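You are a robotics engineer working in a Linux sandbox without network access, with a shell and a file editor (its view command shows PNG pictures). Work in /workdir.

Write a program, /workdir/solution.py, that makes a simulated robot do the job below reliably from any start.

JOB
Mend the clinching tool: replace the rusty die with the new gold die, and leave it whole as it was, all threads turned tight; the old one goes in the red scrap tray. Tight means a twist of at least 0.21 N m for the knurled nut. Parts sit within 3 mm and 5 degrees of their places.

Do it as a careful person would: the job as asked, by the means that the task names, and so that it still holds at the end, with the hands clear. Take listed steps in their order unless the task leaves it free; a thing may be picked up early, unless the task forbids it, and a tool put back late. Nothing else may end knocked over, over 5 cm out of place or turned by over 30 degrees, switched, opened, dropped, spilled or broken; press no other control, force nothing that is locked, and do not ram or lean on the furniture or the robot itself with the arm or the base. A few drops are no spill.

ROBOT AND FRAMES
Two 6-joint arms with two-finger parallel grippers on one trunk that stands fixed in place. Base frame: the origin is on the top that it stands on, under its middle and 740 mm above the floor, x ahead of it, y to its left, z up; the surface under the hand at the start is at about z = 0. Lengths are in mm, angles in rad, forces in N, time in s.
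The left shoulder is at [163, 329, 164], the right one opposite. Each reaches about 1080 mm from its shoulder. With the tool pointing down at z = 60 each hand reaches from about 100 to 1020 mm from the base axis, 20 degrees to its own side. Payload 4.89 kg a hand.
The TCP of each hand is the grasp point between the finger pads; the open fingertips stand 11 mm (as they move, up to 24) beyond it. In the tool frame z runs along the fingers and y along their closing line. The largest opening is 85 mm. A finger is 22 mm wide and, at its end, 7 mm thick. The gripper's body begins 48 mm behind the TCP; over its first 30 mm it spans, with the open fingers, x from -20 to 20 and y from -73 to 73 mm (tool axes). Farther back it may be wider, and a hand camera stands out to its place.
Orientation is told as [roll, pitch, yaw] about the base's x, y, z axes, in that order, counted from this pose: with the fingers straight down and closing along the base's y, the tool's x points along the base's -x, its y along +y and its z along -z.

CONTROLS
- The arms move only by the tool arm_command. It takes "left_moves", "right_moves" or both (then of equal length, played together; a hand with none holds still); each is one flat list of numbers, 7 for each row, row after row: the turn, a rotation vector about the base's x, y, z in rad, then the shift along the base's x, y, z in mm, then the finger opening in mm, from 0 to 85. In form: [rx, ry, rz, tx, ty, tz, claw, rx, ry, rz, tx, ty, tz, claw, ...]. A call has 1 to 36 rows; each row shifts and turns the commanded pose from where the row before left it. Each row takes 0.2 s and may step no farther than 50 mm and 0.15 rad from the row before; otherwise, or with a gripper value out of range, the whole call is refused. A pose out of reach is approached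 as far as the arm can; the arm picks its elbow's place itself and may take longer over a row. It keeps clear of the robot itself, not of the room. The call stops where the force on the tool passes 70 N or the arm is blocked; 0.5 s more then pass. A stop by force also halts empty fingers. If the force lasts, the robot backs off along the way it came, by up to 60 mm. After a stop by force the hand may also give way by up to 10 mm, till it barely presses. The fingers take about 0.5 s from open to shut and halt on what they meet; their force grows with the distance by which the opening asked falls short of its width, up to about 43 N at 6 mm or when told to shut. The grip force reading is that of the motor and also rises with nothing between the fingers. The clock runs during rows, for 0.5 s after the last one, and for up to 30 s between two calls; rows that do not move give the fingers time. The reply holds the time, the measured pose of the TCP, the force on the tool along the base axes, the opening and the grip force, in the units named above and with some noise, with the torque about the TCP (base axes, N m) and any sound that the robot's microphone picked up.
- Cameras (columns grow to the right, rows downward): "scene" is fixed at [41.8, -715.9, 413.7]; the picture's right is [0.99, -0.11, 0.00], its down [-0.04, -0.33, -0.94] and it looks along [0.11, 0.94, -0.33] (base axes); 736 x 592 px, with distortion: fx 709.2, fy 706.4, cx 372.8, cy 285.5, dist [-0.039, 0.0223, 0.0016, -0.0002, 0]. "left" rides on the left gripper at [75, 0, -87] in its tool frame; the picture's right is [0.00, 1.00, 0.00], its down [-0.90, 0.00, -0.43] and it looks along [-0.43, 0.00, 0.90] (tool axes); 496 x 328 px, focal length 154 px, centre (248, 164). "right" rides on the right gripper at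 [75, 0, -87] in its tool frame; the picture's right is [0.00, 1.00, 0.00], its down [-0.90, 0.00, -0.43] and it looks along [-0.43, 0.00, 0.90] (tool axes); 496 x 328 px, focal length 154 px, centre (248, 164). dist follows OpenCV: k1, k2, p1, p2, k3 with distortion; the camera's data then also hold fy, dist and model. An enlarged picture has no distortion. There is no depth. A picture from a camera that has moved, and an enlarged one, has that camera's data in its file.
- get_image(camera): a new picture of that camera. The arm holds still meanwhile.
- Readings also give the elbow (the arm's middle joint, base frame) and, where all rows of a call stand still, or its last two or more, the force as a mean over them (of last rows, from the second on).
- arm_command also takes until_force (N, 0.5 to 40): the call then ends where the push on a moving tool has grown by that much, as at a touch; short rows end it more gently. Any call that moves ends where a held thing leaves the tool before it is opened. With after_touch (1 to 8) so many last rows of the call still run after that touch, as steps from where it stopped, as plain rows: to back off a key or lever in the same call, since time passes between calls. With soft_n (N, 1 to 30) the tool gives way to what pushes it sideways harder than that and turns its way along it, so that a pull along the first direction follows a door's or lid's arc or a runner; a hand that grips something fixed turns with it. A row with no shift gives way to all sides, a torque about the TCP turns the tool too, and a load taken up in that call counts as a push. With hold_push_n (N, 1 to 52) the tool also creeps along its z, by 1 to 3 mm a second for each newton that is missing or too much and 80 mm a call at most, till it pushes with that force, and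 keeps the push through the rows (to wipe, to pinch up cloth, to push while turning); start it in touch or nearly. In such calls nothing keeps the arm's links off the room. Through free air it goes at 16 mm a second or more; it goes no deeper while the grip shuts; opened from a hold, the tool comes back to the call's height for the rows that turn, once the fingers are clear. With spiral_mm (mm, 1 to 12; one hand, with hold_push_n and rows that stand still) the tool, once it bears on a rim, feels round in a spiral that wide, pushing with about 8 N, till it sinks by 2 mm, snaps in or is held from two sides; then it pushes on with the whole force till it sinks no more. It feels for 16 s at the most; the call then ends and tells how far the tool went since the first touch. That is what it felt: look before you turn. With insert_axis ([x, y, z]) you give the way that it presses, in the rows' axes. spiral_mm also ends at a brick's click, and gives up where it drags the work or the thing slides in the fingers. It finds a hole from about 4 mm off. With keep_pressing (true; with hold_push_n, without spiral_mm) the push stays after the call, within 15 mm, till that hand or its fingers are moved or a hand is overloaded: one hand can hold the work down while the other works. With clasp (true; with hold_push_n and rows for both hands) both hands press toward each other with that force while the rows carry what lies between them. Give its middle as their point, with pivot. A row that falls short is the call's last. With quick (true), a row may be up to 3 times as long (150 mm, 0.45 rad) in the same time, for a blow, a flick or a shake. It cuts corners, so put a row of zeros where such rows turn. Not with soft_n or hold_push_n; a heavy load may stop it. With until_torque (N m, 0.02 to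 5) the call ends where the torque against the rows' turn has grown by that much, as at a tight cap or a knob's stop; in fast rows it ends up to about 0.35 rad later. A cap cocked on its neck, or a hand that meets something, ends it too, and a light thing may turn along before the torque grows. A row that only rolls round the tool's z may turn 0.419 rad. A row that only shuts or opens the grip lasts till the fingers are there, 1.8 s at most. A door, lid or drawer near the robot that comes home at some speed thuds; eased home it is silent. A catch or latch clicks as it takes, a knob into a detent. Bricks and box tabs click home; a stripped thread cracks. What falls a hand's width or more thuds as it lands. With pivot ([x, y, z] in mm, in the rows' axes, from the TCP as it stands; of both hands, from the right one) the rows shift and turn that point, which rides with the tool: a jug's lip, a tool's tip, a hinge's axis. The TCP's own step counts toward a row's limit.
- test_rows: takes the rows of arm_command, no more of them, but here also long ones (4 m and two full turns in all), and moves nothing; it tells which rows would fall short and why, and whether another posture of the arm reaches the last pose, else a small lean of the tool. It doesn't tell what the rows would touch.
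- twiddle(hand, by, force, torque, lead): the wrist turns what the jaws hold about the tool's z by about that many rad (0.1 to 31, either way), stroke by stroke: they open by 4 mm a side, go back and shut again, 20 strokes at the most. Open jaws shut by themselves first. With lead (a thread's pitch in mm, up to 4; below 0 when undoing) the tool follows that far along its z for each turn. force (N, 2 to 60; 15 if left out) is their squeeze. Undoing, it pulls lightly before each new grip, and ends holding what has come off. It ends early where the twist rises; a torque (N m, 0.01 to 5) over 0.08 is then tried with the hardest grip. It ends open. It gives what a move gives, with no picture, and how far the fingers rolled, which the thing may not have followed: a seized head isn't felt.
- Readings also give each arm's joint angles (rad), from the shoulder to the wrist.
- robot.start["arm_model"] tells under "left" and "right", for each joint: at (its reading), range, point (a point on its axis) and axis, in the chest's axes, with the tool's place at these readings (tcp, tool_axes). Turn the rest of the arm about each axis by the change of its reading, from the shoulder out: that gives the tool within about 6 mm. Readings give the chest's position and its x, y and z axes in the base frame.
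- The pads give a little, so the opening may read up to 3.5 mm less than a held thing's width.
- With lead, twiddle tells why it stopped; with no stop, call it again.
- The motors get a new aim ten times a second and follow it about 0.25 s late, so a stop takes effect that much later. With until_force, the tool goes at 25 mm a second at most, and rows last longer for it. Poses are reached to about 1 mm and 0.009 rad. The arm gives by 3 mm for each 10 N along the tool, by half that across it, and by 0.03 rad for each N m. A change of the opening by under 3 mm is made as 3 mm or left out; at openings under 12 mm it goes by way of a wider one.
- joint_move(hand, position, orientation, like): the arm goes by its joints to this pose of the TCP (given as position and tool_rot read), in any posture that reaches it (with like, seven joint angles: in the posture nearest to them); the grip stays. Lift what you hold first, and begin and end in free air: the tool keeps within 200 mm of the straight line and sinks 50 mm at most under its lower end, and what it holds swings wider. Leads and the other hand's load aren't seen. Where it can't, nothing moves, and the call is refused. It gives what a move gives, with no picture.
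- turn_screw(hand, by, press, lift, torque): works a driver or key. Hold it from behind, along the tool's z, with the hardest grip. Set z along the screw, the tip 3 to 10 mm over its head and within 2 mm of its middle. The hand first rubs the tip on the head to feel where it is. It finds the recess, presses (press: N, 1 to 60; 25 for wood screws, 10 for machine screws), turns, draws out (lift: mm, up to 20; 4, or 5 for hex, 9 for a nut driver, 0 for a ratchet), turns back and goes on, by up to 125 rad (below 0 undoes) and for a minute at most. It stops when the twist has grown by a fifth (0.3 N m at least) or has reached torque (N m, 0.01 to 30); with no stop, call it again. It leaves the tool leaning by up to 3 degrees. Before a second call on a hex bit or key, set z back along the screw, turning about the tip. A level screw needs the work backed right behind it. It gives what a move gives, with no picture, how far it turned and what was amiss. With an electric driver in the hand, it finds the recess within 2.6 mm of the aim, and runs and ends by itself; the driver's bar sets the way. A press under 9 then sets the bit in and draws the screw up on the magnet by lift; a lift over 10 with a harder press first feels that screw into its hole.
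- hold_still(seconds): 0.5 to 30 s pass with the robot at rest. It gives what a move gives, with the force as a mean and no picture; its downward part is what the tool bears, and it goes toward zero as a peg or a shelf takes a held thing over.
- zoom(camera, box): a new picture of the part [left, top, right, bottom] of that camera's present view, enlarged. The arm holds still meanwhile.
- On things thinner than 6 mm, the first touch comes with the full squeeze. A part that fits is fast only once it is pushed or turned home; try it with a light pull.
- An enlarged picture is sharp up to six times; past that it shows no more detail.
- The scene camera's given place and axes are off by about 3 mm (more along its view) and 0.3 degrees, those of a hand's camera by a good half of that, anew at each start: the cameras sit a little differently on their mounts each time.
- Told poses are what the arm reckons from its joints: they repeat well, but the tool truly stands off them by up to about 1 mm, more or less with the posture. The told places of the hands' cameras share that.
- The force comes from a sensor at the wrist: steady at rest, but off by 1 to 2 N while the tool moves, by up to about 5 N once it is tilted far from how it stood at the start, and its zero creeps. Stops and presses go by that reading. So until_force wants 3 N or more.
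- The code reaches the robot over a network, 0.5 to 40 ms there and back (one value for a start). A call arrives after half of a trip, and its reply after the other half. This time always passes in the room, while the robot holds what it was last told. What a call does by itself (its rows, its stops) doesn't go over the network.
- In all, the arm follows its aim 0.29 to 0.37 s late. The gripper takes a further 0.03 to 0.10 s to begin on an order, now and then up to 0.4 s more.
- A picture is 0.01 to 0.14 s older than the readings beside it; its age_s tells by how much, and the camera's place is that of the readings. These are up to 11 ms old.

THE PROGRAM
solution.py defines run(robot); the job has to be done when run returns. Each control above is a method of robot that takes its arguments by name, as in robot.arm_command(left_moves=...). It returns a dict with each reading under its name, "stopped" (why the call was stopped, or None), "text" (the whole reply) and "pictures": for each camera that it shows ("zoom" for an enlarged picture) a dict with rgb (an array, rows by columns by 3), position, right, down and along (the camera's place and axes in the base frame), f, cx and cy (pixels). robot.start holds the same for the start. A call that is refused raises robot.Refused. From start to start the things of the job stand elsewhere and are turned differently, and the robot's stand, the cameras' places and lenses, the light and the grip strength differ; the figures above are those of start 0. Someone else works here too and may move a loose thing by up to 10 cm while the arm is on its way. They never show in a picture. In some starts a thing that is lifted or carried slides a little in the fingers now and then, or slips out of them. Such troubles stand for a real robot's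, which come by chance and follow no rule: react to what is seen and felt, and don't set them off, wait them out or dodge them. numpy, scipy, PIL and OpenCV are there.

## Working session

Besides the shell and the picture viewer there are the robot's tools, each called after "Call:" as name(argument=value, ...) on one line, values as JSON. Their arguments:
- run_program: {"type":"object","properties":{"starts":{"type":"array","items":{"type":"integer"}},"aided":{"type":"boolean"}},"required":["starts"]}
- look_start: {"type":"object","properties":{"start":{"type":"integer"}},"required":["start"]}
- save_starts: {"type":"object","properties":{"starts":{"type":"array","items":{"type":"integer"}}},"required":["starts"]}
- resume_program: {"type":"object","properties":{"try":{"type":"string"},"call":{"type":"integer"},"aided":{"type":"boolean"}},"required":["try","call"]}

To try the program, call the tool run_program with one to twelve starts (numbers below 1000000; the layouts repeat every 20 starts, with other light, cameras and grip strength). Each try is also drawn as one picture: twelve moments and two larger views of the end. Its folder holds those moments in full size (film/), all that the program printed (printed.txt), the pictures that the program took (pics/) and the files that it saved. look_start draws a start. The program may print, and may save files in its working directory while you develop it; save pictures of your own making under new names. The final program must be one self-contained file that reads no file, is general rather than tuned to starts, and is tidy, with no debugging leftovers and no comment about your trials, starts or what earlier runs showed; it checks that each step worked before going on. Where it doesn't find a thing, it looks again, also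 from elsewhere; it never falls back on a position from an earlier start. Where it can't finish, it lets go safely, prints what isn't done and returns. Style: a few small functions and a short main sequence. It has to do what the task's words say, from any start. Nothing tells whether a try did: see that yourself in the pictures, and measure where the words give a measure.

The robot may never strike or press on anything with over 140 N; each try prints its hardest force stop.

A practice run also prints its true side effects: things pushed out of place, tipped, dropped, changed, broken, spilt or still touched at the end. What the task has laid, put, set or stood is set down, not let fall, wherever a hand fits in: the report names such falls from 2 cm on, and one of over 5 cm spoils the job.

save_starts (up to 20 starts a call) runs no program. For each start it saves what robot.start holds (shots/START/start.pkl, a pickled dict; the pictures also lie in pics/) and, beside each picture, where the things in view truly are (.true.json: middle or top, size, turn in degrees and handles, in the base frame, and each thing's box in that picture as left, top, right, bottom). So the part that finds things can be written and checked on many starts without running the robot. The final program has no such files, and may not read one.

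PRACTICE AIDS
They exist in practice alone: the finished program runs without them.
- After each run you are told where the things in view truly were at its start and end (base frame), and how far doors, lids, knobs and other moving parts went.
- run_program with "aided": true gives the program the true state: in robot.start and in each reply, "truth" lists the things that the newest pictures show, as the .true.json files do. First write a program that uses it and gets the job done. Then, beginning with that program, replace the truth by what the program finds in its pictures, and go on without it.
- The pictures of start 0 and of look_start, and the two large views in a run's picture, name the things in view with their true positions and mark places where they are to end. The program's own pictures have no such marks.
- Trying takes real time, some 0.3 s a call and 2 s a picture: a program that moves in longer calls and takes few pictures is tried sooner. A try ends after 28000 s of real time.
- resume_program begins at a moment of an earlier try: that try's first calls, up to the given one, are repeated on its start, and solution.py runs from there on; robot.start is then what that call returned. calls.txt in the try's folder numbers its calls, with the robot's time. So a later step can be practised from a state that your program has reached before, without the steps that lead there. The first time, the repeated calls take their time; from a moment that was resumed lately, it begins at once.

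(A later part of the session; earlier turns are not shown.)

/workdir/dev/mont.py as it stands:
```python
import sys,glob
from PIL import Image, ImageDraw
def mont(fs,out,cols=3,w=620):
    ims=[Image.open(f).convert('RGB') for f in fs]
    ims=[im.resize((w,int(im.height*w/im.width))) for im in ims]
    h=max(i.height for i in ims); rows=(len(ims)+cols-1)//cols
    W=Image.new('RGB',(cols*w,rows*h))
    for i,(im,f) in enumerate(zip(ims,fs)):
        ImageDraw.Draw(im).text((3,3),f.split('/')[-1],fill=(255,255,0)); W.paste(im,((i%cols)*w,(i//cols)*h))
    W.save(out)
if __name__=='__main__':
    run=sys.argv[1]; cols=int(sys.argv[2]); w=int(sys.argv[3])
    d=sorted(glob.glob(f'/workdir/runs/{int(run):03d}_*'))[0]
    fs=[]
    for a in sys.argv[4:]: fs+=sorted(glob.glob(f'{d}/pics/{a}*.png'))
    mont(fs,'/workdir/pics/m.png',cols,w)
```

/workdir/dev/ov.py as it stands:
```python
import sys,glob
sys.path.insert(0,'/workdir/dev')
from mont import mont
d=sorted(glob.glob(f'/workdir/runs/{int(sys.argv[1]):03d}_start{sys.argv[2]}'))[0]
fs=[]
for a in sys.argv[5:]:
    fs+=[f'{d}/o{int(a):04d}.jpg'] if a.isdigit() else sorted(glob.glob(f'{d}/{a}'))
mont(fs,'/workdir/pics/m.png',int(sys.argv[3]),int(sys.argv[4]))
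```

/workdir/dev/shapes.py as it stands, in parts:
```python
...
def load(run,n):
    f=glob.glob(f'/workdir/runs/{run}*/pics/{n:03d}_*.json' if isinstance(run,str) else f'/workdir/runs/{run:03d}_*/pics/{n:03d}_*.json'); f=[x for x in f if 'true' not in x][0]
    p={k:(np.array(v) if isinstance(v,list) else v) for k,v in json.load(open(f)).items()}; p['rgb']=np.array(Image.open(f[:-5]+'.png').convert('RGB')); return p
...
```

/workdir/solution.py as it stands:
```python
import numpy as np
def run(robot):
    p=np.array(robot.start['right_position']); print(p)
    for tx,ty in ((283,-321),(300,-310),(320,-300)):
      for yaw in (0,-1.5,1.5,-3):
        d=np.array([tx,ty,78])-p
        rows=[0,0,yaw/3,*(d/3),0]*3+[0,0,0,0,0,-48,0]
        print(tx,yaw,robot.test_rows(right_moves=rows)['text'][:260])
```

```bash
cd /workdir && sed -n 740,1065p dev/main.py; cat dev/build.py
```

```text
        names = [self.unexplained(part, pic) for pic in pics]
        masks = [np.isin(left, part.colours + ["black", "grey", "wood"]) for left in names]
        own = [np.isin(left, part.colours) | (self.colours(pic) == part.colours[0]) for pic, left in zip(pics, names)]
        near = [thing for thing in self.others(part) if thing.gap(spot) < 200]
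        places = [place for place in self.sockets(part) if norm((place.pose[:3, 3] - spot)[:2]) < 60]
        askew = np.arange(0.4, 3, 0.4) if part.round else np.add.outer([0, np.pi], [0.15, 0.3, 0.45]).ravel()
        pose, rating = None, 0.45
        dump(self, part, spot, pics)  #D
        for tilts, heights, rise in ((part.rests, [0], 2), (askew, [7, 20], 7)) if len(pics) == 2 else ():
            starts = [place.pose @ frame(z=z) for place in places for z in heights]
            for start in [*starts, *likely_poses(pics, masks, part, spot, near, tilts)]:
                turns = 0.3 * start[:3, :2 if part.round else 3].T
                found, edges = fit(pics, part.shape, start, [4 * X, 4 * Y, rise * Z], turns, part.middle)
                if np.mean([share(mask, silhouette(pic, part, found)) for pic, mask in zip(pics, own)]) > 0.3:
                    bonus = np.mean([standing_out(pic, mask, part, found) for pic, mask in zip(pics, masks)])
                    pose, rating = best_of([(pose, rating), (found, edges + 0.25 * bonus - self.doubt(part, found))])
            if pose is not None and rating > 0.52 and part.skew(pose) < 0.06:
                break
        note("examined", part.name, spot) if pose is None else log("examine", part, pose, rating, pics[-1])  #D
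        if pose is not None:
            self.note_pose(part, pose, places)
        return pose is not None

    def doubt(self, part, pose):
        """What speaks against a pose: that it sinks into the table, or is askew with nothing to lean on."""
        points = apply(pose, part.points)
        return 0.02 * max(0, -1 - points[:, 2].min()) + 0.1 * (part.skew(pose) > 0.1 and self.room(points, part).min() > 5)

    def sockets(self, part):
        """The places into which a part fits."""
        places = [self.thread_starts.get(part), self.homes.get(part, self.seat), self.hole if part is self.punch else None]
        return [place for place in places if place]

    def note_pose(self, part, pose, places):
        """Takes a measured pose as one of the places, as level rest on the table, or as it is."""
        for place in places:
            if norm((pose - place.pose)[:3, 3]) < 2.5 and tilt(pose) < 0.08:
                part.pose, part.place = place.pose, place
                return
        if part.round:
            pose = frame(*pose[:3, 3], pitch=tilt(pose), yaw=np.arctan2(pose[1, 2], pose[0, 2]))
        for pitch in part.rests:
            rest = part.resting(*apply(pose, part.middle)[:2], pitch, heading(pose @ frame(pitch=-tilt(pose))))
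            if abs(tilt(pose) - pitch) < 0.1 and abs(apply(rest, part.middle) - apply(pose, part.middle))[2] < 2.5:
                pose = rest
        in_tray = (np.abs(apply(inv(self.tray.pose) @ pose, part.middle)) < [66, 51, 30]).all()
        part.pose = pose
        part.place = self.scrap if in_tray and part is self.old_die else Place(pose)

    # handling

    def free_place(self, part, grip, pitch=0.0):
        """The nearest place to the tool on the bare table where a part can be laid and taken up again, more upright."""
        room = cv2.distanceTransform(self.table.astype(np.uint8), cv2.DIST_L2, 3) * CELL + 15
        room = np.minimum(room, self.room(GRID + 5 * Z, part))
        span = np.ones((1, int((part.size[0] - part.size[1]) / CELL) + 1))
        spots = GRID[(cv2.erode(room, span) > 62) & (norm(GRID, axis=-1) > 210)]
        onward = [grip_on(part, lean) for lean in ((0,) if pitch == 0 else (-0.7, 0.7) if pitch < 2 else (-2.35, 2.35))]
        for x, y, _ in spots[np.argsort(norm(spots - self.base.pose[:3, 3], axis=1) - spots[:, 0].clip(max=MAST))][::60][:50]:
            for yaw in (np.pi / 2, -np.pi / 2, 0, np.pi) if 0 < pitch < 2 else (np.pi / 2,):
                pose = part.resting(x, y, pitch, yaw)
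                if all(any(self.stance(part, pose, way) is not None for way in ways) for ways in ([grip], onward)):
                    return Place(pose)
        return None

    def next_place(self, part, grip, place):
        """Where a part held so can go: to its place or, held too askew for that, to a rest on the way."""
        if tilt(grip) > 1:
            return self.free_place(part, grip, part.rests[1] if tilt(grip) < 2.7 else np.pi)
        if place is None or tilt(grip) > 0.6 and place is not self.scrap:
            if part is not self.punch:
                return self.free_place(part, grip)
            place = self.hole
        return place if self.stance(part, place.pose, grip) is not None else None

    def drag_clear(self, part):
        """Draws a loose part that the fingers cannot get round into the open: the bridge by its boss, others from behind."""
        loose, part.place = part.place.carrier is None, None
        opening, backs = (30, [3]) if part is self.bridge else (0, [3, 14, 25])
        top = np.r_[apply(part.pose, part.waist * Z)[:2], apply(part.pose, part.points)[:, 2].max()]
        ways = np.array([frame(yaw=yaw)[:3, 0] for yaw in np.arange(0, TURN, 0.4)])
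        ahead = top * (X + Y) + 40 * ways + 5 * Z
        way = ways[np.argmax(np.minimum(self.room(ahead, part), 60) - 0.2 * norm(ahead - HUB, axis=1))]
        shift = np.r_[40 * way - 1.5 * Z, 0, 0, 0]
        goals = [goal_for(frame(*top - back * way - (5 + back / 4) * Z, pitch=lean, yaw=yaw), frame(z=-TIP))
                 for back in backs for lean in (0, -0.4, 0.4) for yaw in np.arange(0, TURN, np.pi / 6)]
        k = self.choose(goals, [sum(self.cramp(end, opening, part) for end in (goal, goal + shift))
                                + 300 * abs(goal[4]) + 50 * goal[2] for goal in goals])
        note("drag", part.name, loose, way, k is not None and (k // 36, goals[k]))  #D
        if loose and k is not None:
            self.travel(goals[k], opening)
            self.hand.move(goals[k], step=3, until_force=4)
            self.hand.move(claw=0)
            self.hand.move(self.hand.aim + shift, step=2, until_force=25)
            self.hand.move(claw=opening)
            self.rise()

    def pick(self, part, place):
        """Grips a part so that the hand can take it on towards a place, and lifts it clear."""
        for grip in grips(part):
            spin = self.stance(part, part.pose, grip)
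            if spin is not None and self.next_place(part, grip, place):
                break
        else:
            self.drag_clear(part)
            raise Failed(f"the {part.name} or its place is out of reach")
        self.travel(goal_for(part.pose @ spin, grip), part.size[1] + 14)
        note("pick", part.name, "lean", tilt(grip), "at", self.hand.aim)  #D
        self.measure(part, part.pose, 2 if part.place.carrier is self.base else 10)
        goal = goal_for(part.pose @ spin, grip, self.hand.aim[5])
        self.hand.move(at_height(goal, self.hand.aim[2]))
        self.hand.move(goal, step=5, until_force=8)
        if self.hand.at[2] > goal[2] + 6:
            self.rise()
            self.drag_clear(part)
            raise Failed(f"the fingers did not get round the {part.name}")
        self.hand.move(claw=0)
        state("gripped", self.hand, goal)  #D
        self.held, self.grip, self.planned_grip, self.balked, part.place = part, grip.copy(), grip, False, None
        self.grip[[0, 2], 3] += apply(inv(self.hand.pose), goal[:3])[[0, 2]]
        if abs(self.hand.width - part.size[1]) > 3:
            self.release()
            raise Failed(f"the fingers did not get the {part.name}")
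        for _ in range(2):
            lifted = self.rise(until_force=25)
            state("lifted", self.hand)  #D
            self.check_grip()
            if lifted:
                return
        self.release()
        if part in self.nuts and norm((part.pose - self.homes[part].pose)[:2, 3]) < 3:
            part.place = self.homes[part]
        raise Failed(f"the {part.name} is stuck")

    def check_grip(self):
        part = self.held
        if part and (abs(self.hand.width - part.size[1]) > 4 or "left the tool" in self.hand.stop):
            if self.hand.width > 5:
                self.hand.move(at_height(self.hand.aim, TIP), step=5, until_force=4)
            self.release()
            raise Failed(f"the {part.name} slipped")

    def release(self):
        part, self.held = self.held, None
        part.pose = self.hand.pose @ self.grip
        self.hand.move(claw=part.size[1] + 12)
        self.rise()

    def lower(self, goal, feel):
        """Lowers the held part till it bears, feeling for the way in if asked. Tells how high it has stayed."""
        self.hand.move(at_height(goal, self.hand.aim[2] - CLEAR / 2))
        self.check_grip()
        self.hand.move(raised(goal, -5), step=4, until_force=5)
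        state("lowered", self.hand, goal)  #D
        self.check_grip()
        if feel and self.hand.at[2] > goal[2] + 1.5:
            self.hand.move(hold_push_n=10, spiral_mm=3, insert_axis=[0, 0, -1])
            self.hand.aim = self.hand.at
            state("felt", self.hand, goal)  #D
            self.check_grip()
        return self.hand.at[2] - goal[2]

    def put(self, place):
        """Sets the held part down in a place, lets go and sees that it stands there."""
        part, spin = self.held, place and self.stance(self.held, place.pose, self.planned_grip)
        if spin is None:
            raise Failed(f"there is no place in reach for the {part.name}")
        loose, socket = place.carrier in (self.block, self.tray), place.carrier in (self.block, self.base)
        goal = goal_for(place.pose @ spin, self.planned_grip)
        self.travel(goal, floor=(goal[2] - place.pose[2, 3] + place.carrier.top + CLEAR) if loose else 0)
        if loose:
            self.confirm(place.carrier)
        self.measure_grip()
        height = self.lower(goal_for(place.pose @ spin, self.grip, self.hand.aim[5]), socket)
        if height > (2.5 if socket else 9) and (place.carrier is self.base or not self.balked):
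            self.balked = True
            self.table &= norm(GRID - place.pose[:3, 3], axis=-1) > 30
            self.rise(until_force=25)
            self.check_grip()
            if place.carrier is self.base:      # lay it aside, for a new grip
                self.put(self.next_place(part, self.planned_grip, None))
            raise Failed(f"the {part.name} did not go into its place")
        self.release()
        self.measure(part, place.pose, 2 if place.carrier is self.base else 8)
        part.place = place if tilt(place.pose) < 0.1 else None

    def bring(self, part, place=None):
        """Takes a part to a place, or to a free one on the table, and tries anew where a step fails."""
        trouble = f"the {part.name} could not be turned up"
        for _ in range(16):
            try:
                if not self.held and part.place is None:
                    self.find(part)
                if place and part.place is place:
                    return
                if part in self.nuts and part.place is self.homes[part]:
                    self.unscrew(part)
                if not self.held:
                    self.pick(part, place)
                self.put(self.next_place(part, self.planned_grip, place))
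                if place is None and part.place:
                    return
            except Failed as failure:
                trouble = str(failure)
                note("TROUBLE", trouble)  #D
        raise GiveUp(trouble)

    # threads

    def over_nut(self, nut):
        """Brings the open fingers round a nut on its stud."""
        goal = raised(goal_for(self.homes[nut].pose, grip_on(nut, 0)), 3)
        goal[5] = np.pi / 2
        self.travel(goal, 42)
        if not self.hand.move(goal, step=5, until_force=8):
            self.rise()
            raise Failed(f"the fingers did not get round the {nut.name}")
        return goal

    def stroke(self, goal, by, **options):
        """Grips a nut anew and turns it by so much, following its thread. Tells whether it got through."""
        start = np.r_[goal[:5], self.hand.middle_yaw - by / 2]
        self.hand.move(claw=38)
        self.hand.move(start, turn=0.41)
        if norm(self.hand.at[:3] - start[:3]) > 0.8 or abs(self.hand.at[5] - start[5]) > 0.1:
            self.hand.move(start, turn=0.41)
        self.hand.move(claw=0)
        if abs(self.hand.width - 28) > 3:
            self.leave_nut()
            raise Failed("the nut is not between the fingers")
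        return self.hand.move(start + [0, 0, PITCH * by / TURN - 0.5 * (by < 0), 0, 0, by], turn=0.41, **options)

    def leave_nut(self):
        self.hand.move(claw=42)
        self.hand.move(raised(self.hand.aim, 32), step=10)

    def unscrew(self, nut):
        """Undoes a nut till it follows a light pull, and leaves it on its stud."""
        goal = self.over_nut(nut)
        for k in range(12):
            self.stroke(goal, 5.6)
            state("undone", self.hand)  #D
            turned = self.hand.aim
            if self.hand.move(raised(turned, 5), step=1, until_force=7):
                self.hand.move(turned, step=2, until_force=5)
                self.leave_nut()
                nut.place = self.thread_starts[nut]
                nut.pose = nut.place.pose
                return
        self.leave_nut()
        raise Failed(f"the {nut.name} does not come off")

    def tighten(self, nut):
        """Runs a nut down its stud, turns it on in small steps till it is tight, and sees that it is seated."""
        goal = self.over_nut(nut)
        for _ in range(12):
            if self.stroke(goal, -5.6, until_torque=0.12):
                state("done up", self.hand)  #D
                continue
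            state("seated", self.hand)  #D
            self.stroke(goal, -0.05)
            twists = []
            while len(twists) < 25 and sum(twists[-2:]) < 2 * TIGHT:
                self.hand.move(self.hand.aim - [0, 0, 0, 0, 0, 0.04])
                twists.append(self.hand.twist)
            note("twists", twists)  #D
            if sum(twists[-2:]) >= 2 * TIGHT:
                self.leave_nut()
                self.measure(nut, self.homes[nut].pose, 0.5, 9)
                nut.place = self.homes[nut]
                if nut.pose[2, 3] > nut.place.pose[2, 3] + 2:
                    raise Failed(f"the {nut.name} binds before it is seated")
                return
        self.leave_nut()
        raise Failed(f"the {nut.name} does not get tight")

    def fasten(self, nut):
        for tries_left in (2, 1, 0):
            self.bring(nut, self.thread_starts[nut])
            try:
                return self.tighten(nut)
            except Failed:
                if not tries_left:
                    raise

    def withdraw(self):
        """Sets down what the hand still holds and takes the hand clear."""
        if self.held:
            self.hand.move(at_height(self.hand.aim, TIP), step=5, until_force=4)
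            self.release()
        self.hand.move(claw=max(self.hand.claw, 42))
        self.hand.move(at_height(self.hand.aim, max(self.hand.aim[2], 260)))


def run(robot):
    bench = Bench(robot)
    first, second = bench.nuts
    steps = [("move the left arm aside", swing_aside, Hand(robot, "left")),
             ("find the things", bench.survey),
             ("measure the tool", bench.measure_tool),
             ("take out the punch", bench.bring, bench.punch, bench.hole),
             ("take off the sleeve", bench.bring, bench.sleeve),
             ("take off the first nut", bench.bring, first),
             ("take off the second nut", bench.bring, second),
             ("take off the bridge", bench.bring, bench.bridge),
             ("scrap the rusty die", bench.bring, bench.old_die, bench.scrap),
             ("seat the gold die", bench.bring, bench.new_die, bench.seat),
             ("put on the bridge", bench.bring, bench.bridge, bench.homes[bench.bridge]),
             ("tighten the first nut", bench.fasten, first),
             ("tighten the second nut", bench.fasten, second),
             ("put on the sleeve", bench.bring, bench.sleeve, bench.homes[bench.sleeve]),
             ("put in the punch", bench.bring, bench.punch, bench.homes[bench.punch])]
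    try:
        while steps:
            _, step, *arguments = steps[0]
            note("=====", _)  #D
            step(*arguments)
            steps.pop(0)
        print("The tool is mended.")
    except (Failed, GiveUp, robot.Refused) as trouble:
        print(f"Stopped: {trouble}. Not done: " + ", ".join(step[0] for step in steps))
    bench.withdraw()
import sys,re
s=open('/workdir/dev/main.py').read()
if sys.argv[1]=='dev': s+=open('/workdir/dev/debug.py').read()+''.join(open('/workdir/dev/'+f).read() for f in sys.argv[2:])
else: s=''.join(l for l in s.splitlines(True) if not l.rstrip().endswith('#D'))
compile(s,'solution.py','exec'); open('/workdir/solution.py','w').write(s)
```

```bash
cd /workdir && cp dev/main.py dev/main_v6.py && python3 dev/build.py dev && wc -l solution.py && cat dev/debug.py | head -90
```

```text
1117 solution.py


# ================= development wrapper =================
import pickle as _pk, traceback as _tb
from PIL import Image as _Im
np.set_printoptions(precision=2, suppress=True, linewidth=200)
class _Spy:
    def __init__(s, robot):
        s._r = robot; s.start = robot.start; s.Refused = robot.Refused; s.last = robot.start; s.t = 0; s.n = 0; s.truth = []; s.stop = None; s.seen = {}
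    def __getattr__(s, k):
        f = getattr(s._r, k)
        def g(**kw):
            r = f(**kw); s.n += 1
            if k != 'test_rows':
                s.last = r; s.t = r.get('t', s.t)
            if k == 'arm_command':
                s.stop = r['stopped']
                ex = [l for l in r['text'].split('\n') if l and not l.startswith(('stops so far', 'hardest press', 'left_', 'right_', 'chest', 't:', 'left joints', 'right joints', 'truth', 'head pan')) and 'as much as was asked' not in l]
                if ex: note('  !', [e[:170] for e in ex])
            if r.get('truth'): s.truth = r['truth']
            return r
        return g
SPY = None
_LOG = open('log.txt', 'w')
def note(*a):
    print(f'[{SPY.t:.0f}s #{SPY.n}]', *[round(x, 2) if isinstance(x, float) else str(x).replace('np.float64','') for x in a], file=_LOG, flush=True)
_NAMES = {'tool': 'guide bridge', 'bridge': 'guide bridge', 'sleeve': 'red spring sleeve', 'first nut': 'knurled nut', 'second nut': 'knurled nut', 'scrap tray': 'red scrap tray'}
def log(tag, thing, pose, rating, pic=None, shape=None, ref=None, hand=None):
    c = [t for t in SPY.truth if t['name'] == _NAMES.get(thing.name, thing.name) and 'centre' in t]
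    c = sorted(c, key=lambda t: norm(np.array(t['centre'][:2]) - pose[:2, 3]))[:1]
    tr = [(t['centre'][:2], t['foot_top_z'][0], t['yaw'], t['tilt']) for t in c]
    d = ''
    if ref is not None:
        R = np.eye(3) if hand is None else hand[:3, :3]
        d = f'd {(pose[:3, 3] - ref[:3, 3]) @ R} rot {Rotation.from_matrix(pose[:3, :3] @ ref[:3, :3].T).as_rotvec() @ R}'
    note(tag, thing.name, pose[:3, 3].round(1), f'yaw {np.degrees(heading(pose)):.1f}', f'tilt {np.degrees(tilt(pose)):.0f}' if tilt(pose) > .02 else '', f'r {rating:.2f}', d, *tr)
    if pic is not None:
        im = np.ascontiguousarray(pic['rgb']).copy()
        pts, _ = outline(shape or thing.shape, apply(inv(pose), pic['position']))
        for u, v in project(pic, apply(pose, pts)): cv2.circle(im, (int((u - .5) * 16), int((v - .5) * 16)), 14, (0, 255, 0), -1, cv2.LINE_AA, 4)
        cv2.putText(im, f'{SPY.n} {tag} {thing.name} {rating:.2f}', (4, 18), 0, .6, (255, 255, 0), 2)
        _Im.fromarray(im).save(f'o{SPY.n:04d}.jpg', quality=85)
        _pk.dump(dict(pic={k: v for k, v in pic.items() if isinstance(k, str)}, pose=pose, ref=ref, hand=hand, name=thing.name, tag=tag, truth=tr), open(f'o{SPY.n:04d}.pkl', 'wb'))
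def state(tag, hand, goal=None):
    note(tag, 'at', hand.at[:3].round(1), f'yaw {hand.at[5]:.2f}', '' if goal is None else f'off {(hand.at - goal)[:3].round(1)}', 'w', hand.width, 'F', hand.force, 'T', hand.twist, 'STOP' if SPY.stop else '')
_run = run
def run(robot):
    global SPY
    SPY = _Spy(robot)
    try:
        _run(SPY)
    except Exception:
        note(_tb.format_exc()); print(_tb.format_exc()[-400:])
    note('END')
def dump(bench, part, spot, pics):
    _pk.dump(dict(name=part.name, spot=spot, pics=[{k: v for k, v in p.items() if isinstance(k, str)} for p in pics], poses={t.name: t.pose for t in bench.things}, truth=SPY.truth, tone=bench.table_tone), open(f'e{SPY.n:04d}.pkl', 'wb'))
```

Call:
run_program(starts=[113,100,105,106,112,116,110,115,107,108], aided=true)

```text
start 113: the program ran to its end; ended at 640 s after 480 calls; force stops 0; side effects: none; picture: runs/028_start113/film.png
truly, at the start (base frame, mm): gold die middle [201.0, 142.0, 13.0], turned 90.0 degrees; guide bridge middle [180.0, 0.0, 53.0], turned -90.0 degrees; red spring sleeve middle [180.0, 0.0, 71.0], turned -90.0 degrees; punch middle [180.0, 0.0, 70.0], turned -90.0 degrees; knurled nut middle [180.0, 60.0, 65.0], turned -90.0 degrees; knurled nut middle [180.0, -60.0, 65.0], turned -90.0 degrees; rusty die middle [180.0, 0.0, 27.0], turned -90.0 degrees; red scrap tray top [283.0, -321.0, 4.0], turned -64.0 degrees; leaflet middle [457.0, 64.0, 133.0], turned -77.0 degrees; red scrap tray middle [283.0, -321.0, 18.0], turned -64.0 degrees; parts block middle [260.0, 380.0, 13.0], turned -90.0 degrees
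truly, at the end (base frame, mm): gold die middle [180.0, 0.0, 27.0], turned 93.0 degrees; guide bridge middle [181.0, 0.0, 53.0], turned -90.0 degrees; red spring sleeve middle [180.0, 0.0, 71.0], turned -90.0 degrees; punch middle [180.0, 0.0, 70.0], turned -90.0 degrees; knurled nut middle [180.0, 60.0, 64.0], turned -29.0 degrees; knurled nut middle [180.0, -60.0, 64.0], turned -31.0 degrees; leaflet middle [457.0, 64.0, 133.0], turned -77.0 degrees; red scrap tray middle [283.0, -321.0, 18.0], turned -64.0 degrees
The tool is mended.

start 100: the program ran to its end; ended at 661 s after 643 calls; force stops 0; side effects: none; picture: runs/028_start100/film.png
truly, at the start (base frame, mm): gold die middle [86.0, 44.0, 13.0], turned -21.0 degrees; guide bridge middle [180.0, 200.0, 53.0], turned -90.0 degrees; red spring sleeve middle [180.0, 200.0, 71.0], turned -90.0 degrees; punch middle [180.0, 200.0, 70.0], turned -90.0 degrees; knurled nut middle [180.0, 260.0, 65.0], turned -90.0 degrees; knurled nut middle [180.0, 140.0, 65.0], turned -90.0 degrees; red scrap tray top [167.0, -113.0, 4.0], turned -52.0 degrees; leaflet middle [489.0, 129.0, 133.0], turned -80.0 degrees; parts block middle [260.0, 580.0, 13.0], turned -90.0 degrees
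truly, at the end (base frame, mm): gold die middle [86.0, 44.0, 13.0], turned -21.0 degrees; guide bridge middle [65.0, 200.0, 9.0], turned -90.0 degrees; red spring sleeve middle [294.0, 200.0, 15.0], turned -90.0 degrees; punch middle [260.0, 504.0, 33.0], turned -90.0 degrees; knurled nut middle [240.0, 23.0, 9.0], turned -5.0 degrees; knurled nut middle [294.0, 123.0, 9.0], turned -7.0 degrees; rusty die middle [168.0, -114.0, 17.0], turned -113.0 degrees; red scrap tray top [167.0, -113.0, 4.0], turned -52.0 degrees; red scrap tray middle [167.0, -113.0, 18.0], turned -52.0 degrees; leaflet middle [489.0, 129.0, 133.0], turned -80.0 degrees
Stopped: the gold die is not where it should be. Not done: seat the gold die, put on the bridge, tighten the first nut, tighten the second nut, put on the sleeve, put in the punch

start 105: the program ran to its end; ended at 622 s after 480 calls; force stops 0; side effects: none; picture: runs/028_start105/film.png
truly, at the start (base frame, mm): gold die middle [365.0, 273.0, 13.0], turned -151.0 degrees; guide bridge middle [280.0, 150.0, 53.0], turned -90.0 degrees; red spring sleeve middle [280.0, 150.0, 71.0], turned -90.0 degrees; punch middle [280.0, 150.0, 70.0], turned -90.0 degrees; knurled nut middle [280.0, 210.0, 65.0], turned -90.0 degrees; knurled nut middle [280.0, 90.0, 65.0], turned -90.0 degrees; red scrap tray top [270.0, -239.0, 4.0], turned -82.0 degrees; leaflet middle [518.0, 129.0, 133.0], turned -89.0 degrees; parts block middle [360.0, 530.0, 13.0], turned -90.0 degrees
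truly, at the end (base frame, mm): gold die middle [280.0, 150.0, 27.0], turned -120.0 degrees; guide bridge middle [280.0, 151.0, 53.0], turned -90.0 degrees; red spring sleeve middle [280.0, 150.0, 71.0], turned -90.0 degrees; punch middle [280.0, 151.0, 70.0], turned -90.0 degrees; knurled nut middle [280.0, 210.0, 64.0], turned -26.0 degrees; knurled nut middle [280.0, 90.0, 64.0], turned -32.0 degrees; rusty die middle [272.0, -240.0, 17.0], turned -141.0 degrees; red scrap tray top [270.0, -239.0, 4.0], turned -82.0 degrees; leaflet middle [518.0, 129.0, 133.0], turned -89.0 degrees
The tool is mended.

start 106: the program ran to its end; ended at 640 s after 503 calls; force stops 0; side effects: none; picture: runs/028_start106/film.png
truly, at the start (base frame, mm): gold die middle [421.0, 174.0, 13.0], turned -71.0 degrees; guide bridge middle [280.0, 150.0, 53.0], turned -90.0 degrees; red spring sleeve middle [280.0, 150.0, 71.0], turned -90.0 degrees; punch middle [280.0, 150.0, 70.0], turned -90.0 degrees; knurled nut middle [280.0, 210.0, 65.0], turned -90.0 degrees; knurled nut middle [280.0, 90.0, 65.0], turned -90.0 degrees; red scrap tray top [297.0, -169.0, 4.0], turned -103.0 degrees; parts block middle [360.0, 530.0, 13.0], turned -90.0 degrees; leaflet middle [570.0, 28.0, 133.0], turned -87.0 degrees; red scrap tray middle [297.0, -169.0, 18.0], turned -103.0 degrees
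truly, at the end (base frame, mm): gold die middle [280.0, 150.0, 27.0], turned -26.0 degrees; guide bridge middle [280.0, 150.0, 53.0], turned -90.0 degrees; red spring sleeve middle [281.0, 150.0, 71.0], turned -90.0 degrees; punch middle [280.0, 150.0, 70.0], turned -90.0 degrees; knurled nut middle [280.0, 210.0, 64.0], turned -28.0 degrees; knurled nut middle [280.0, 90.0, 64.0], turned -28.0 degrees; rusty die middle [297.0, -169.0, 17.0], turned -43.0 degrees; red scrap tray top [297.0, -169.0, 4.0], turned -103.0 degrees; leaflet middle [570.0, 28.0, 133.0], turned -87.0 degrees; red scrap tray middle [297.0, -169.0, 18.0], turned -103.0 degrees
The tool is mended.

start 112: the program ran to its end; ended at 614 s after 472 calls; force stops 0; side effects: none; picture: runs/028_start112/film.png
truly, at the start (base frame, mm): gold die middle [262.0, 165.0, 13.0], turned -153.0 degrees; guide bridge middle [180.0, 150.0, 53.0], turned -90.0 degrees; red spring sleeve middle [180.0, 150.0, 71.0], turned -90.0 degrees; punch middle [180.0, 150.0, 70.0], turned -90.0 degrees; knurled nut middle [180.0, 210.0, 65.0], turned -90.0 degrees; knurled nut middle [180.0, 90.0, 65.0], turned -90.0 degrees; red scrap tray top [191.0, -267.0, 4.0], turned -81.0 degrees; leaflet middle [487.0, 115.0, 133.0], turned -86.0 degrees; parts block middle [260.0, 530.0, 13.0], turned -90.0 degrees
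truly, at the end (base frame, mm): guide bridge middle [180.0, 151.0, 53.0], turned -90.0 degrees; red spring sleeve middle [180.0, 150.0, 71.0], turned -90.0 degrees; punch middle [180.0, 150.0, 70.0], turned -91.0 degrees; knurled nut middle [180.0, 210.0, 64.0], turned -29.0 degrees; knurled nut middle [180.0, 90.0, 64.0], turned -28.0 degrees; rusty die middle [190.0, -269.0, 17.0], turned -35.0 degrees; red scrap tray top [191.0, -267.0, 4.0], turned -81.0 degrees; leaflet middle [487.0, 115.0, 133.0], turned -86.0 degrees
The tool is mended.

start 116: the program ran to its end; ended at 603 s after 521 calls; force stops 0; side effects: none; picture: runs/028_start116/film.png
truly, at the start (base frame, mm): gold die middle [222.0, 324.0, 13.0], turned 35.0 degrees; guide bridge middle [180.0, 150.0, 53.0], turned -90.0 degrees; red spring sleeve middle [180.0, 150.0, 71.0], turned -90.0 degrees; punch middle [180.0, 150.0, 70.0], turned -90.0 degrees; knurled nut middle [180.0, 210.0, 65.0], turned -90.0 degrees; knurled nut middle [180.0, 90.0, 65.0], turned -90.0 degrees; rusty die middle [180.0, 150.0, 27.0], turned -90.0 degrees; red scrap tray top [240.0, -129.0, 4.0], turned -95.0 degrees; leaflet middle [468.0, 184.0, 133.0], turned -102.0 degrees; red scrap tray middle [240.0, -129.0, 18.0], turned -95.0 degrees; parts block middle [260.0, 530.0, 13.0], turned -90.0 degrees
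truly, at the end (base frame, mm): gold die middle [180.0, 150.0, 27.0], turned 35.0 degrees; guide bridge middle [180.0, 151.0, 53.0], turned -90.0 degrees; red spring sleeve middle [180.0, 150.0, 71.0], turned -90.0 degrees; punch middle [181.0, 150.0, 70.0], turned -90.0 degrees; knurled nut middle [180.0, 210.0, 64.0], turned -13.0 degrees; knurled nut middle [180.0, 90.0, 64.0], turned -30.0 degrees; leaflet middle [468.0, 184.0, 133.0], turned -102.0 degrees; red scrap tray middle [241.0, -129.0, 18.0], turned -95.0 degrees
The tool is mended.

start 110: the program ran to its end; ended at 615 s after 478 calls; force stops 0; side effects: none; picture: runs/028_start110/film.png
truly, at the start (base frame, mm): gold die middle [15.0, 276.0, 13.0], turned -108.0 degrees; guide bridge middle [180.0, 100.0, 53.0], turned -90.0 degrees; red spring sleeve middle [180.0, 100.0, 71.0], turned -90.0 degrees; punch middle [180.0, 100.0, 70.0], turned -90.0 degrees; knurled nut middle [180.0, 160.0, 65.0], turned -90.0 degrees; knurled nut middle [180.0, 40.0, 65.0], turned -90.0 degrees; parts block middle [260.0, 480.0, 13.0], turned -90.0 degrees; red scrap tray middle [218.0, -243.0, 18.0], turned -80.0 degrees; leaflet middle [375.0, 109.0, 133.0], turned -88.0 degrees
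truly, at the end (base frame, mm): guide bridge middle [180.0, 100.0, 53.0], turned -90.0 degrees; red spring sleeve middle [180.0, 100.0, 71.0], turned -90.0 degrees; punch middle [180.0, 100.0, 70.0], turned -90.0 degrees; knurled nut middle [180.0, 160.0, 64.0], turned -28.0 degrees; knurled nut middle [180.0, 40.0, 64.0], turned -27.0 degrees; leaflet middle [375.0, 109.0, 133.0], turned -88.0 degrees; red scrap tray middle [218.0, -243.0, 18.0], turned -80.0 degrees
The tool is mended.

start 115: the program ran to its end; ended at 631 s after 470 calls; force stops 0; side effects: none; picture: runs/028_start115/film.png
truly, at the start (base frame, mm): gold die middle [109.0, 105.0, 13.0], turned 163.0 degrees; guide bridge middle [230.0, 100.0, 53.0], turned -90.0 degrees; red spring sleeve middle [230.0, 100.0, 71.0], turned -90.0 degrees; punch middle [230.0, 100.0, 70.0], turned -90.0 degrees; knurled nut middle [230.0, 160.0, 65.0], turned -90.0 degrees; knurled nut middle [230.0, 40.0, 65.0], turned -90.0 degrees; red scrap tray top [178.0, -250.0, 4.0], turned -74.0 degrees; leaflet middle [439.0, 134.0, 133.0], turned -84.0 degrees; parts block middle [310.0, 480.0, 13.0], turned -90.0 degrees
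truly, at the end (base frame, mm): guide bridge middle [230.0, 101.0, 53.0], turned -90.0 degrees; red spring sleeve middle [230.0, 100.0, 71.0], turned -90.0 degrees; punch middle [230.0, 100.0, 70.0], turned -83.0 degrees; knurled nut middle [230.0, 160.0, 64.0], turned -36.0 degrees; knurled nut middle [230.0, 40.0, 64.0], turned -32.0 degrees; rusty die middle [177.0, -252.0, 17.0], turned -17.0 degrees; red scrap tray top [178.0, -250.0, 4.0], turned -74.0 degrees; leaflet middle [439.0, 134.0, 133.0], turned -84.0 degrees; red scrap tray middle [178.0, -250.0, 18.0], turned -74.0 degrees
The tool is mended.

start 107: the program ran to its end; ended at 624 s after 475 calls; force stops 0; side effects: none; picture: runs/028_start107/film.png
truly, at the start (base frame, mm): gold die middle [309.0, 302.0, 13.0], turned -117.0 degrees; guide bridge middle [230.0, 150.0, 53.0], turned -90.0 degrees; red spring sleeve middle [230.0, 150.0, 71.0], turned -90.0 degrees; punch middle [230.0, 150.0, 70.0], turned -90.0 degrees; knurled nut middle [230.0, 210.0, 65.0], turned -90.0 degrees; knurled nut middle [230.0, 90.0, 65.0], turned -90.0 degrees; red scrap tray top [329.0, -191.0, 4.0], turned -81.0 degrees; parts block middle [310.0, 530.0, 13.0], turned -90.0 degrees; leaflet middle [530.0, 225.0, 133.0], turned -78.0 degrees; red scrap tray middle [329.0, -191.0, 18.0], turned -81.0 degrees
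truly, at the end (base frame, mm): gold die middle [230.0, 150.0, 27.0], turned -117.0 degrees; guide bridge middle [230.0, 149.0, 53.0], turned -90.0 degrees; red spring sleeve middle [230.0, 149.0, 71.0], turned -89.0 degrees; punch middle [230.0, 149.0, 70.0], turned -88.0 degrees; knurled nut middle [230.0, 210.0, 64.0], turned -25.0 degrees; knurled nut middle [230.0, 90.0, 64.0], turned -29.0 degrees; leaflet middle [530.0, 225.0, 133.0], turned -78.0 degrees; red scrap tray middle [329.0, -191.0, 18.0], turned -81.0 degrees
The tool is mended.

start 108: the program ran to its end; ended at 606 s after 424 calls; force stops 0; side effects: none; picture: runs/028_start108/film.png
truly, at the start (base frame, mm): gold die middle [219.0, 259.0, 13.0], turned 77.0 degrees; guide bridge middle [280.0, 100.0, 53.0], turned -90.0 degrees; red spring sleeve middle [280.0, 100.0, 71.0], turned -90.0 degrees; punch middle [280.0, 100.0, 70.0], turned -90.0 degrees; knurled nut middle [280.0, 160.0, 65.0], turned -90.0 degrees; knurled nut middle [280.0, 40.0, 65.0], turned -90.0 degrees; red scrap tray top [276.0, -143.0, 4.0], turned -53.0 degrees; parts block middle [360.0, 480.0, 13.0], turned -90.0 degrees; leaflet middle [561.0, 209.0, 133.0], turned -78.0 degrees; red scrap tray middle [276.0, -143.0, 18.0], turned -53.0 degrees
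truly, at the end (base frame, mm): guide bridge middle [280.0, 99.0, 53.0], turned -90.0 degrees; red spring sleeve middle [280.0, 99.0, 71.0], turned -90.0 degrees; punch middle [281.0, 100.0, 70.0], turned -90.0 degrees; knurled nut middle [280.0, 160.0, 64.0], turned -28.0 degrees; knurled nut middle [280.0, 40.0, 64.0], turned -28.0 degrees; rusty die middle [277.0, -143.0, 17.0], turned -113.0 degrees; red scrap tray top [276.0, -143.0, 4.0], turned -53.0 degrees; leaflet middle [561.0, 209.0, 133.0], turned -78.0 degrees; red scrap tray middle [276.0, -143.0, 18.0], turned -53.0 degrees
The tool is mended.
```

```bash
cd /workdir && grep -n "gold die" runs/028_start100/log.txt | cut -c1-220 | head -30; grep -c TROUBLE runs/028_start*/log.txt; ls runs/028_start100 | head -80 | tr '\n' ' '
```

```text
10:[14s #7] blobs gold die [(81, 42, -0.1)]
91:[323s #340] ===== seat the gold die
92:[326s #345] pick gold die lean 0.0 at [81.   42.42 61.5   0.    0.    1.31]
93:[326s #346] measure gold die [85.9 35.5  0. ] yaw 0.0  r 0.14 d [ 4.95 -7.06  0.  ] rot [0. 0. 0.] ([86.0, 44.0], 0.0, -21.0, 0)
94:[326s #346] TROUBLE the gold die is not where it should be
95:[330s #350] blobs gold die [(87, 44, 0.5)]
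96:[340s #358] examine gold die [86.2 43.9  0.3] yaw -0.0  r 0.83  ([86.0, 44.0], 0.0, -21.0, 0)
97:[349s #364] pick gold die lean 0.0 at [86.49 44.24 61.47 -0.   -0.    1.23]
98:[349s #365] measure gold die [86.3 53.   0. ] yaw 40.5  r 0.15 d [-0.03  9.    0.  ] rot [0. 0. 0.] ([86.0, 44.0], 0.0, -21.0, 0)
99:[349s #365] TROUBLE the gold die is not where it should be
100:[352s #369] blobs gold die [(87, 44, 0.5)]
101:[363s #377] examine gold die [86.6 44.1  0.7] yaw 0.0  r 0.85  ([86.0, 44.0], 0.0, -21.0, 0)
102:[371s #383] pick gold die lean 0.0 at [87.3  44.34 61.59  0.   -0.    1.21]
103:[371s #384] measure gold die [86.4 42.7  0. ] yaw 144.3  r 0.15 d [-0.09 -1.46  0.  ] rot [0. 0. 0.] ([86.0, 44.0], 0.0, -21.0, 0)
104:[371s #384] TROUBLE the gold die is not where it should be
105:[375s #388] blobs gold die [(87, 44, 0.3)]
106:[385s #396] examine gold die [86.4 43.9  0.8] yaw 0.0  r 0.83  ([86.0, 44.0], 0.0, -21.0, 0)
107:[394s #402] pick gold die lean 0.0 at [86.16 44.27 61.47  0.   -0.    1.22]
108:[394s #403] measure gold die [89.4 49.4  0. ] yaw 114.7  r 0.14 d [3.13 5.27 0.  ] rot [0. 0. 0.] ([86.0, 44.0], 0.0, -21.0, 0)
109:[394s #403] TROUBLE the gold die is not where it should be
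110:[397s #407] blobs gold die [(87, 44, 0.4)]
111:[407s #415] examine gold die [87.2 43.6  0.6] yaw 0.0 tilt 2 r 0.83  ([86.0, 44.0], 0.0, -21.0, 0)
112:[416s #421] pick gold die lean 0.0 at [86.76 44.2  61.62 -0.    0.    1.22]
113:[416s #422] measure gold die [87.9 50.2  0. ] yaw 144.8  r 0.15 d [1.1  6.37 0.  ] rot [0. 0. 0.] ([86.0, 44.0], 0.0, -21.0, 0)
114:[416s #422] TROUBLE the gold die is not where it should be
115:[419s #426] blobs gold die [(87, 44, 0.3)]
116:[430s #434] examine gold die [87.1 43.5  0.3] yaw 0.0 tilt 2 r 0.83  ([86.0, 44.0], 0.0, -21.0, 0)
117:[438s #440] pick gold die lean 0.0 at [86.46 44.2  61.5  -0.    0.    1.24]
118:[438s #441] measure gold die [85.4 53.7  0. ] yaw 146.1  r 0.14 d [-1.24  9.97  0.  ] rot [0. 0. 0.] ([86.0, 44.0], 0.0, -21.0, 0)
119:[438s #441] TROUBLE the gold die is not where it should be
runs/028_start100/log.txt:16
runs/028_start105/log.txt:0
runs/028_start106/log.txt:1
runs/028_start107/log.txt:0
runs/028_start108/log.txt:0
runs/028_start110/log.txt:0
runs/028_start112/log.txt:0
runs/028_start113/log.txt:1
runs/028_start115/log.txt:0
runs/028_start116/log.txt:0
calls.txt e0358.pkl e0377.pkl e0396.pkl e0415.pkl e0434.pkl e0453.pkl e0473.pkl e0494.pkl e0514.pkl e0534.pkl e0554.pkl e0574.pkl e0595.pkl e0614.pkl e0633.pkl film film.png log.txt o0007.jpg o0007.pkl o0010.jpg o0010.pkl o0013.jpg o0013.pkl o0043.jpg o0043.pkl o0052.jpg o0052.pkl o0053.jpg o0053.pkl o0058.jpg o0058.pkl o0064.jpg o0064.pkl o0074.jpg o0074.pkl o0079.jpg o0079.pkl o0126.jpg o0126.pkl o0136.jpg o0136.pkl o0141.jpg o0141.pkl o0236.jpg o0236.pkl o0294.jpg o0294.pkl o0299.jpg o0299.pkl o0305.jpg o0305.pkl o0315.jpg o0315.pkl o0320.jpg o0320.pkl o0325.jpg o0325.pkl o0334.jpg o0334.pkl o0335.jpg o0335.pkl o0340.jpg o0340.pkl o0346.jpg o0346.pkl o0358.jpg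 o0358.pkl o0365.jpg o0365.pkl o0377.jpg o0377.pkl o0384.jpg o0384.pkl o0396.jpg o0396.pkl o0403.jpg o0403.pkl o0415.jpg 
```

```bash
cd /workdir && python3 dev/ov.py 028 100 2 600 346 358 365 384; grep -h TROUBLE runs/028_start106/log.txt runs/028_start113/log.txt
```

```text
[297s #224] TROUBLE the bridge slipped
[338s #263] TROUBLE the gold die is not where it should be
```

View /workdir/pics/m.png

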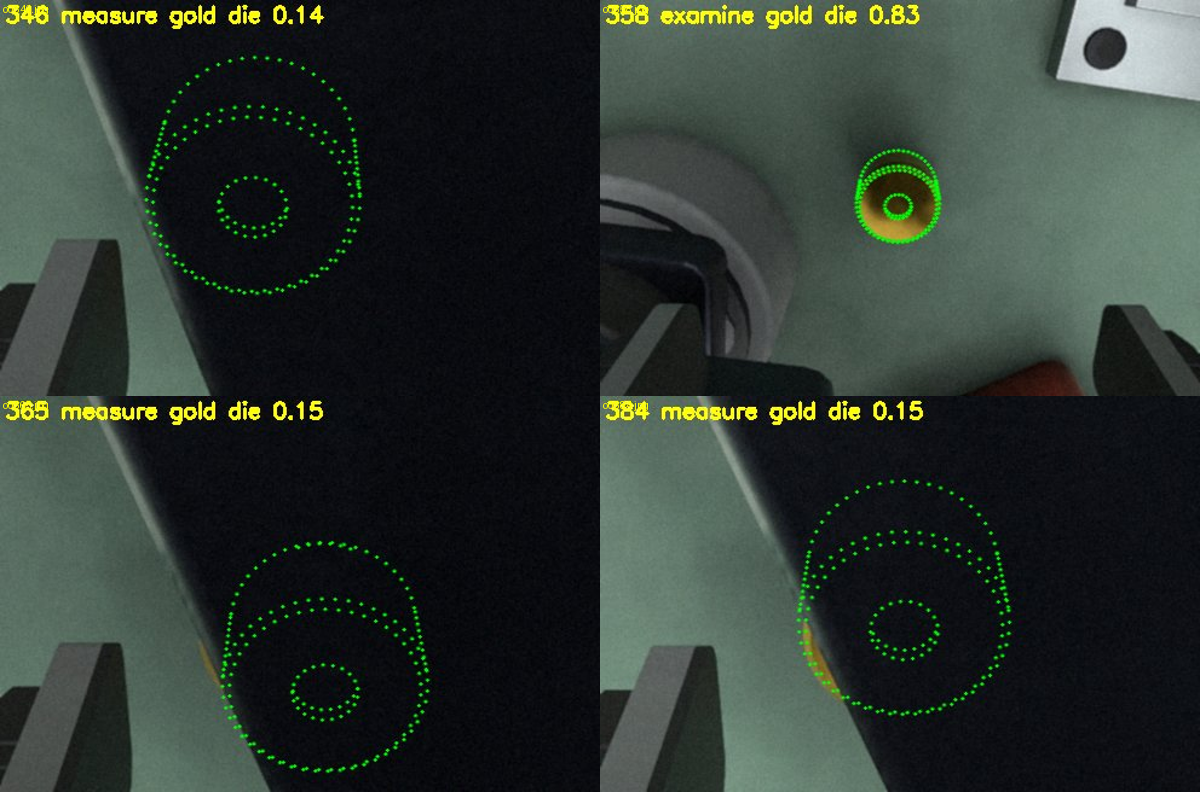

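```bash
cd /workdir && ls runs/028_start100/pics | head -50 | tr '\n' ' '; ls runs/028_start100/film; sed -n 340,366p runs/028_start100/calls.txt | cut -c1-150
```

```text
000_left.json 000_left.png 000_right.json 000_right.png 000_scene.json 000_scene.png 005_zoom.json 005_zoom.png 009_zoom.json 009_zoom.png 013_zoom.json 013_zoom.png 017_zoom.json 017_zoom.png 048_zoom.json 048_zoom.png 059_zoom.json 059_zoom.png 060_zoom.json 060_zoom.png 066_zoom.json 066_zoom.png 073_zoom.json 073_zoom.png 084_zoom.json 084_zoom.png 090_zoom.json 090_zoom.png 149_zoom.json 149_zoom.png 160_zoom.json 160_zoom.png 166_zoom.json 166_zoom.png 268_zoom.json 268_zoom.png 327_zoom.json 327_zoom.png 332_zoom.json 332_zoom.png 338_zoom.json 338_zoom.png 349_zoom.json 349_zoom.png 354_zoom.json 354_zoom.png 359_zoom.json 359_zoom.png 369_zoom.json 369_zoom.png 00_0s.png
01_31s.png
02_66s.png
03_89s.png
04_111s.png
05_147s.png
06_206s.png
07_259s.png
08_327s.png
09_416s.png
10_577s.png
11_661s.png
340 322.9 s zoom
341 323.0 s test_rows
342 323.0 s test_rows
343 323.0 s test_rows
344 323.1 s test_rows
345 326.5 s arm_command
346 326.5 s zoom
347 326.6 s test_rows
348 326.7 s test_rows
349 330.2 s arm_command
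350 330.2 s zoom
351 330.3 s test_rows
352 330.3 s test_rows
353 334.2 s arm_command
354 334.2 s zoom
355 334.2 s test_rows
356 334.3 s test_rows
357 340.4 s arm_command
358 340.4 s zoom
359 342.9 s test_rows
360 342.9 s test_rows
361 342.9 s test_rows
362 342.9 s test_rows
363 342.9 s test_rows
364 349.0 s arm_command
365 349.0 s zoom
366 349.1 s test_rows
```

View /workdir/runs/028_start100/film.png

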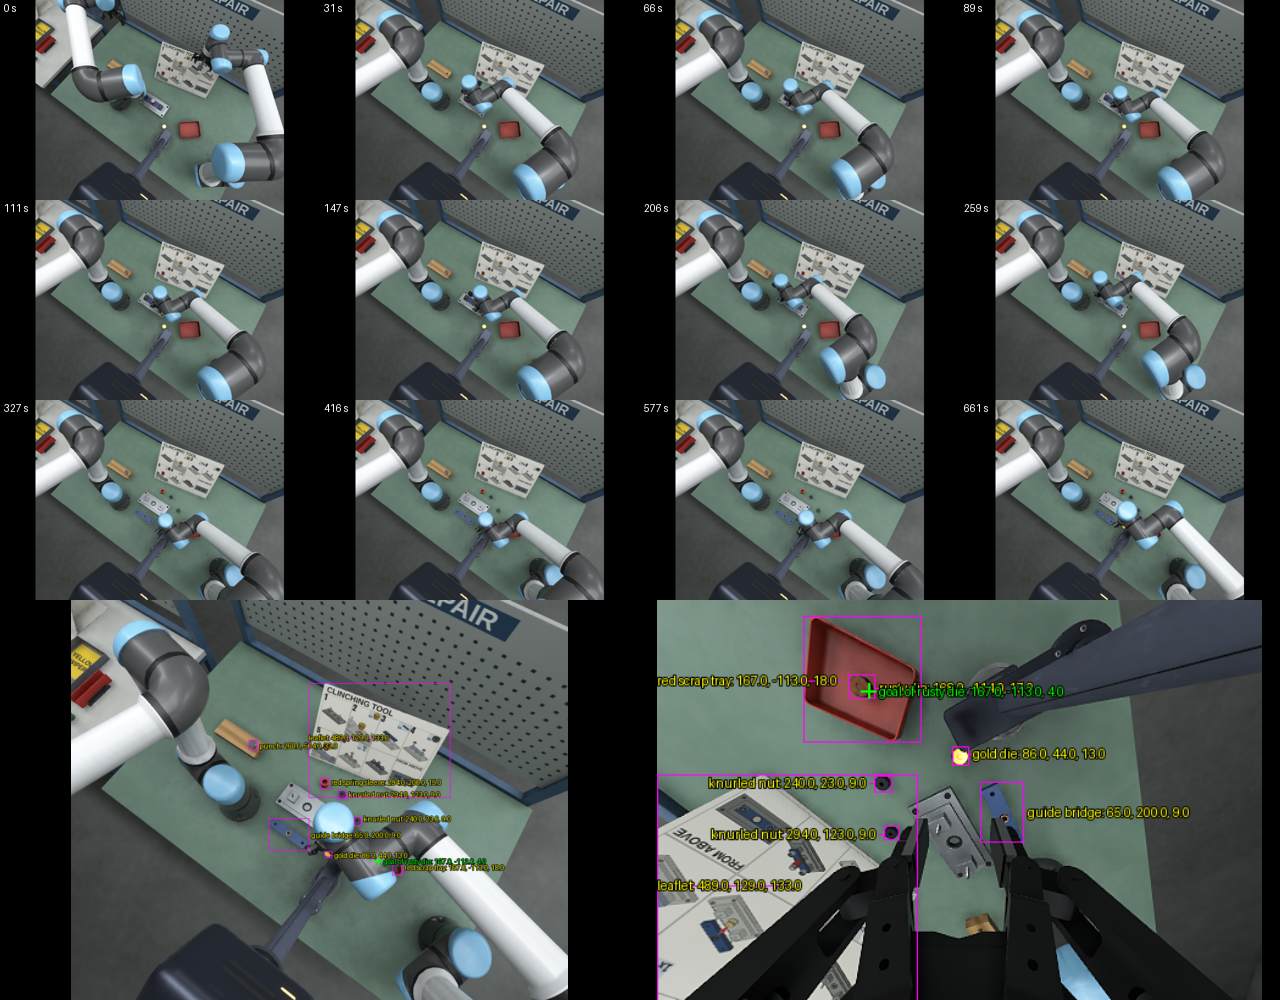

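```bash
cd /workdir && python3 -c "
import json
print(json.load(open('runs/028_start100/pics/000_scene.json')))
import pickle,glob
f=sorted(glob.glob('shots/*/start.pkl'))[0]; s=pickle.load(open(f,'rb')); print(f,[k for k in s]); print({k:v for k,v in s['arm_model'].items() if k not in ('left','right')}); print(s['arm_model']['right'])
"
```

```text
{'position': [-25.4, -8.2, 1110.3], 'right': [0.5653, -0.8249, 0.0], 'down': [-0.7863, -0.5389, -0.3024], 'along': [0.2494, 0.1709, -0.9532], 'f': 458.0, 'cx': 372.8, 'cy': 285.5, 'fy': 456.2, 'dist': [-0.039, 0.0223, 0.0016, -0.0002, 0], 'model': 'radial', 'age_s': 0.025}
shots/0/start.pkl ['stopped', 'text', 't', 'left_position', 'left_tool_rot', 'left_wrist_force', 'left_torque', 'left_width', 'left_gripper_force', 'left_joint angles', 'left_elbow', 'right_position', 'right_tool_rot', 'right_wrist_force', 'right_torque', 'right_width', 'right_gripper_force', 'right_joint angles', 'right_elbow', 'chest position', 'chest axes', 'pictures', 'arm_model']
{}
{'at': [0.74857, 0.18431, 0.0, 1.53781, 1.72386, 1.57062, 0.74787], 'range': [[-2.96706, 2.96706], [-1.65806, 1.95477], [0.0, 0.0], [0.03491, 2.86234], [-1.15192, 4.76475], [-2.96706, 2.96706], [-3.05433, 3.05433]], 'point': [[60.0, -420.0, 0.0], [-33.9, -318.9, 0.0], [-33.9, -318.9, 0.0], [112.3, -361.8, 417.8], [396.3, -98.1, 358.7], [309.8, -5.1, 358.7], [383.2, 63.1, 258.9]], 'axis': [[0.0, 0.0, 1.0], [-0.6805, 0.7327, 0.0], [0.0, 0.0, 0.0], [-0.6805, 0.7327, 0.0], [0.6805, -0.7327, 0.0], [-0.7327, -0.6805, -0.0016], [0.0011, 0.0012, -1.0]], 'slides': [False, False, False, False, False, False, False], 'tcp': [383.4, 63.3, 116.8], 'tool_axes': [[-1.0, -0.0006, -0.0011], [-0.0006, 1.0, 0.0012], [0.0011, 0.0012, -1.0]]}
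```

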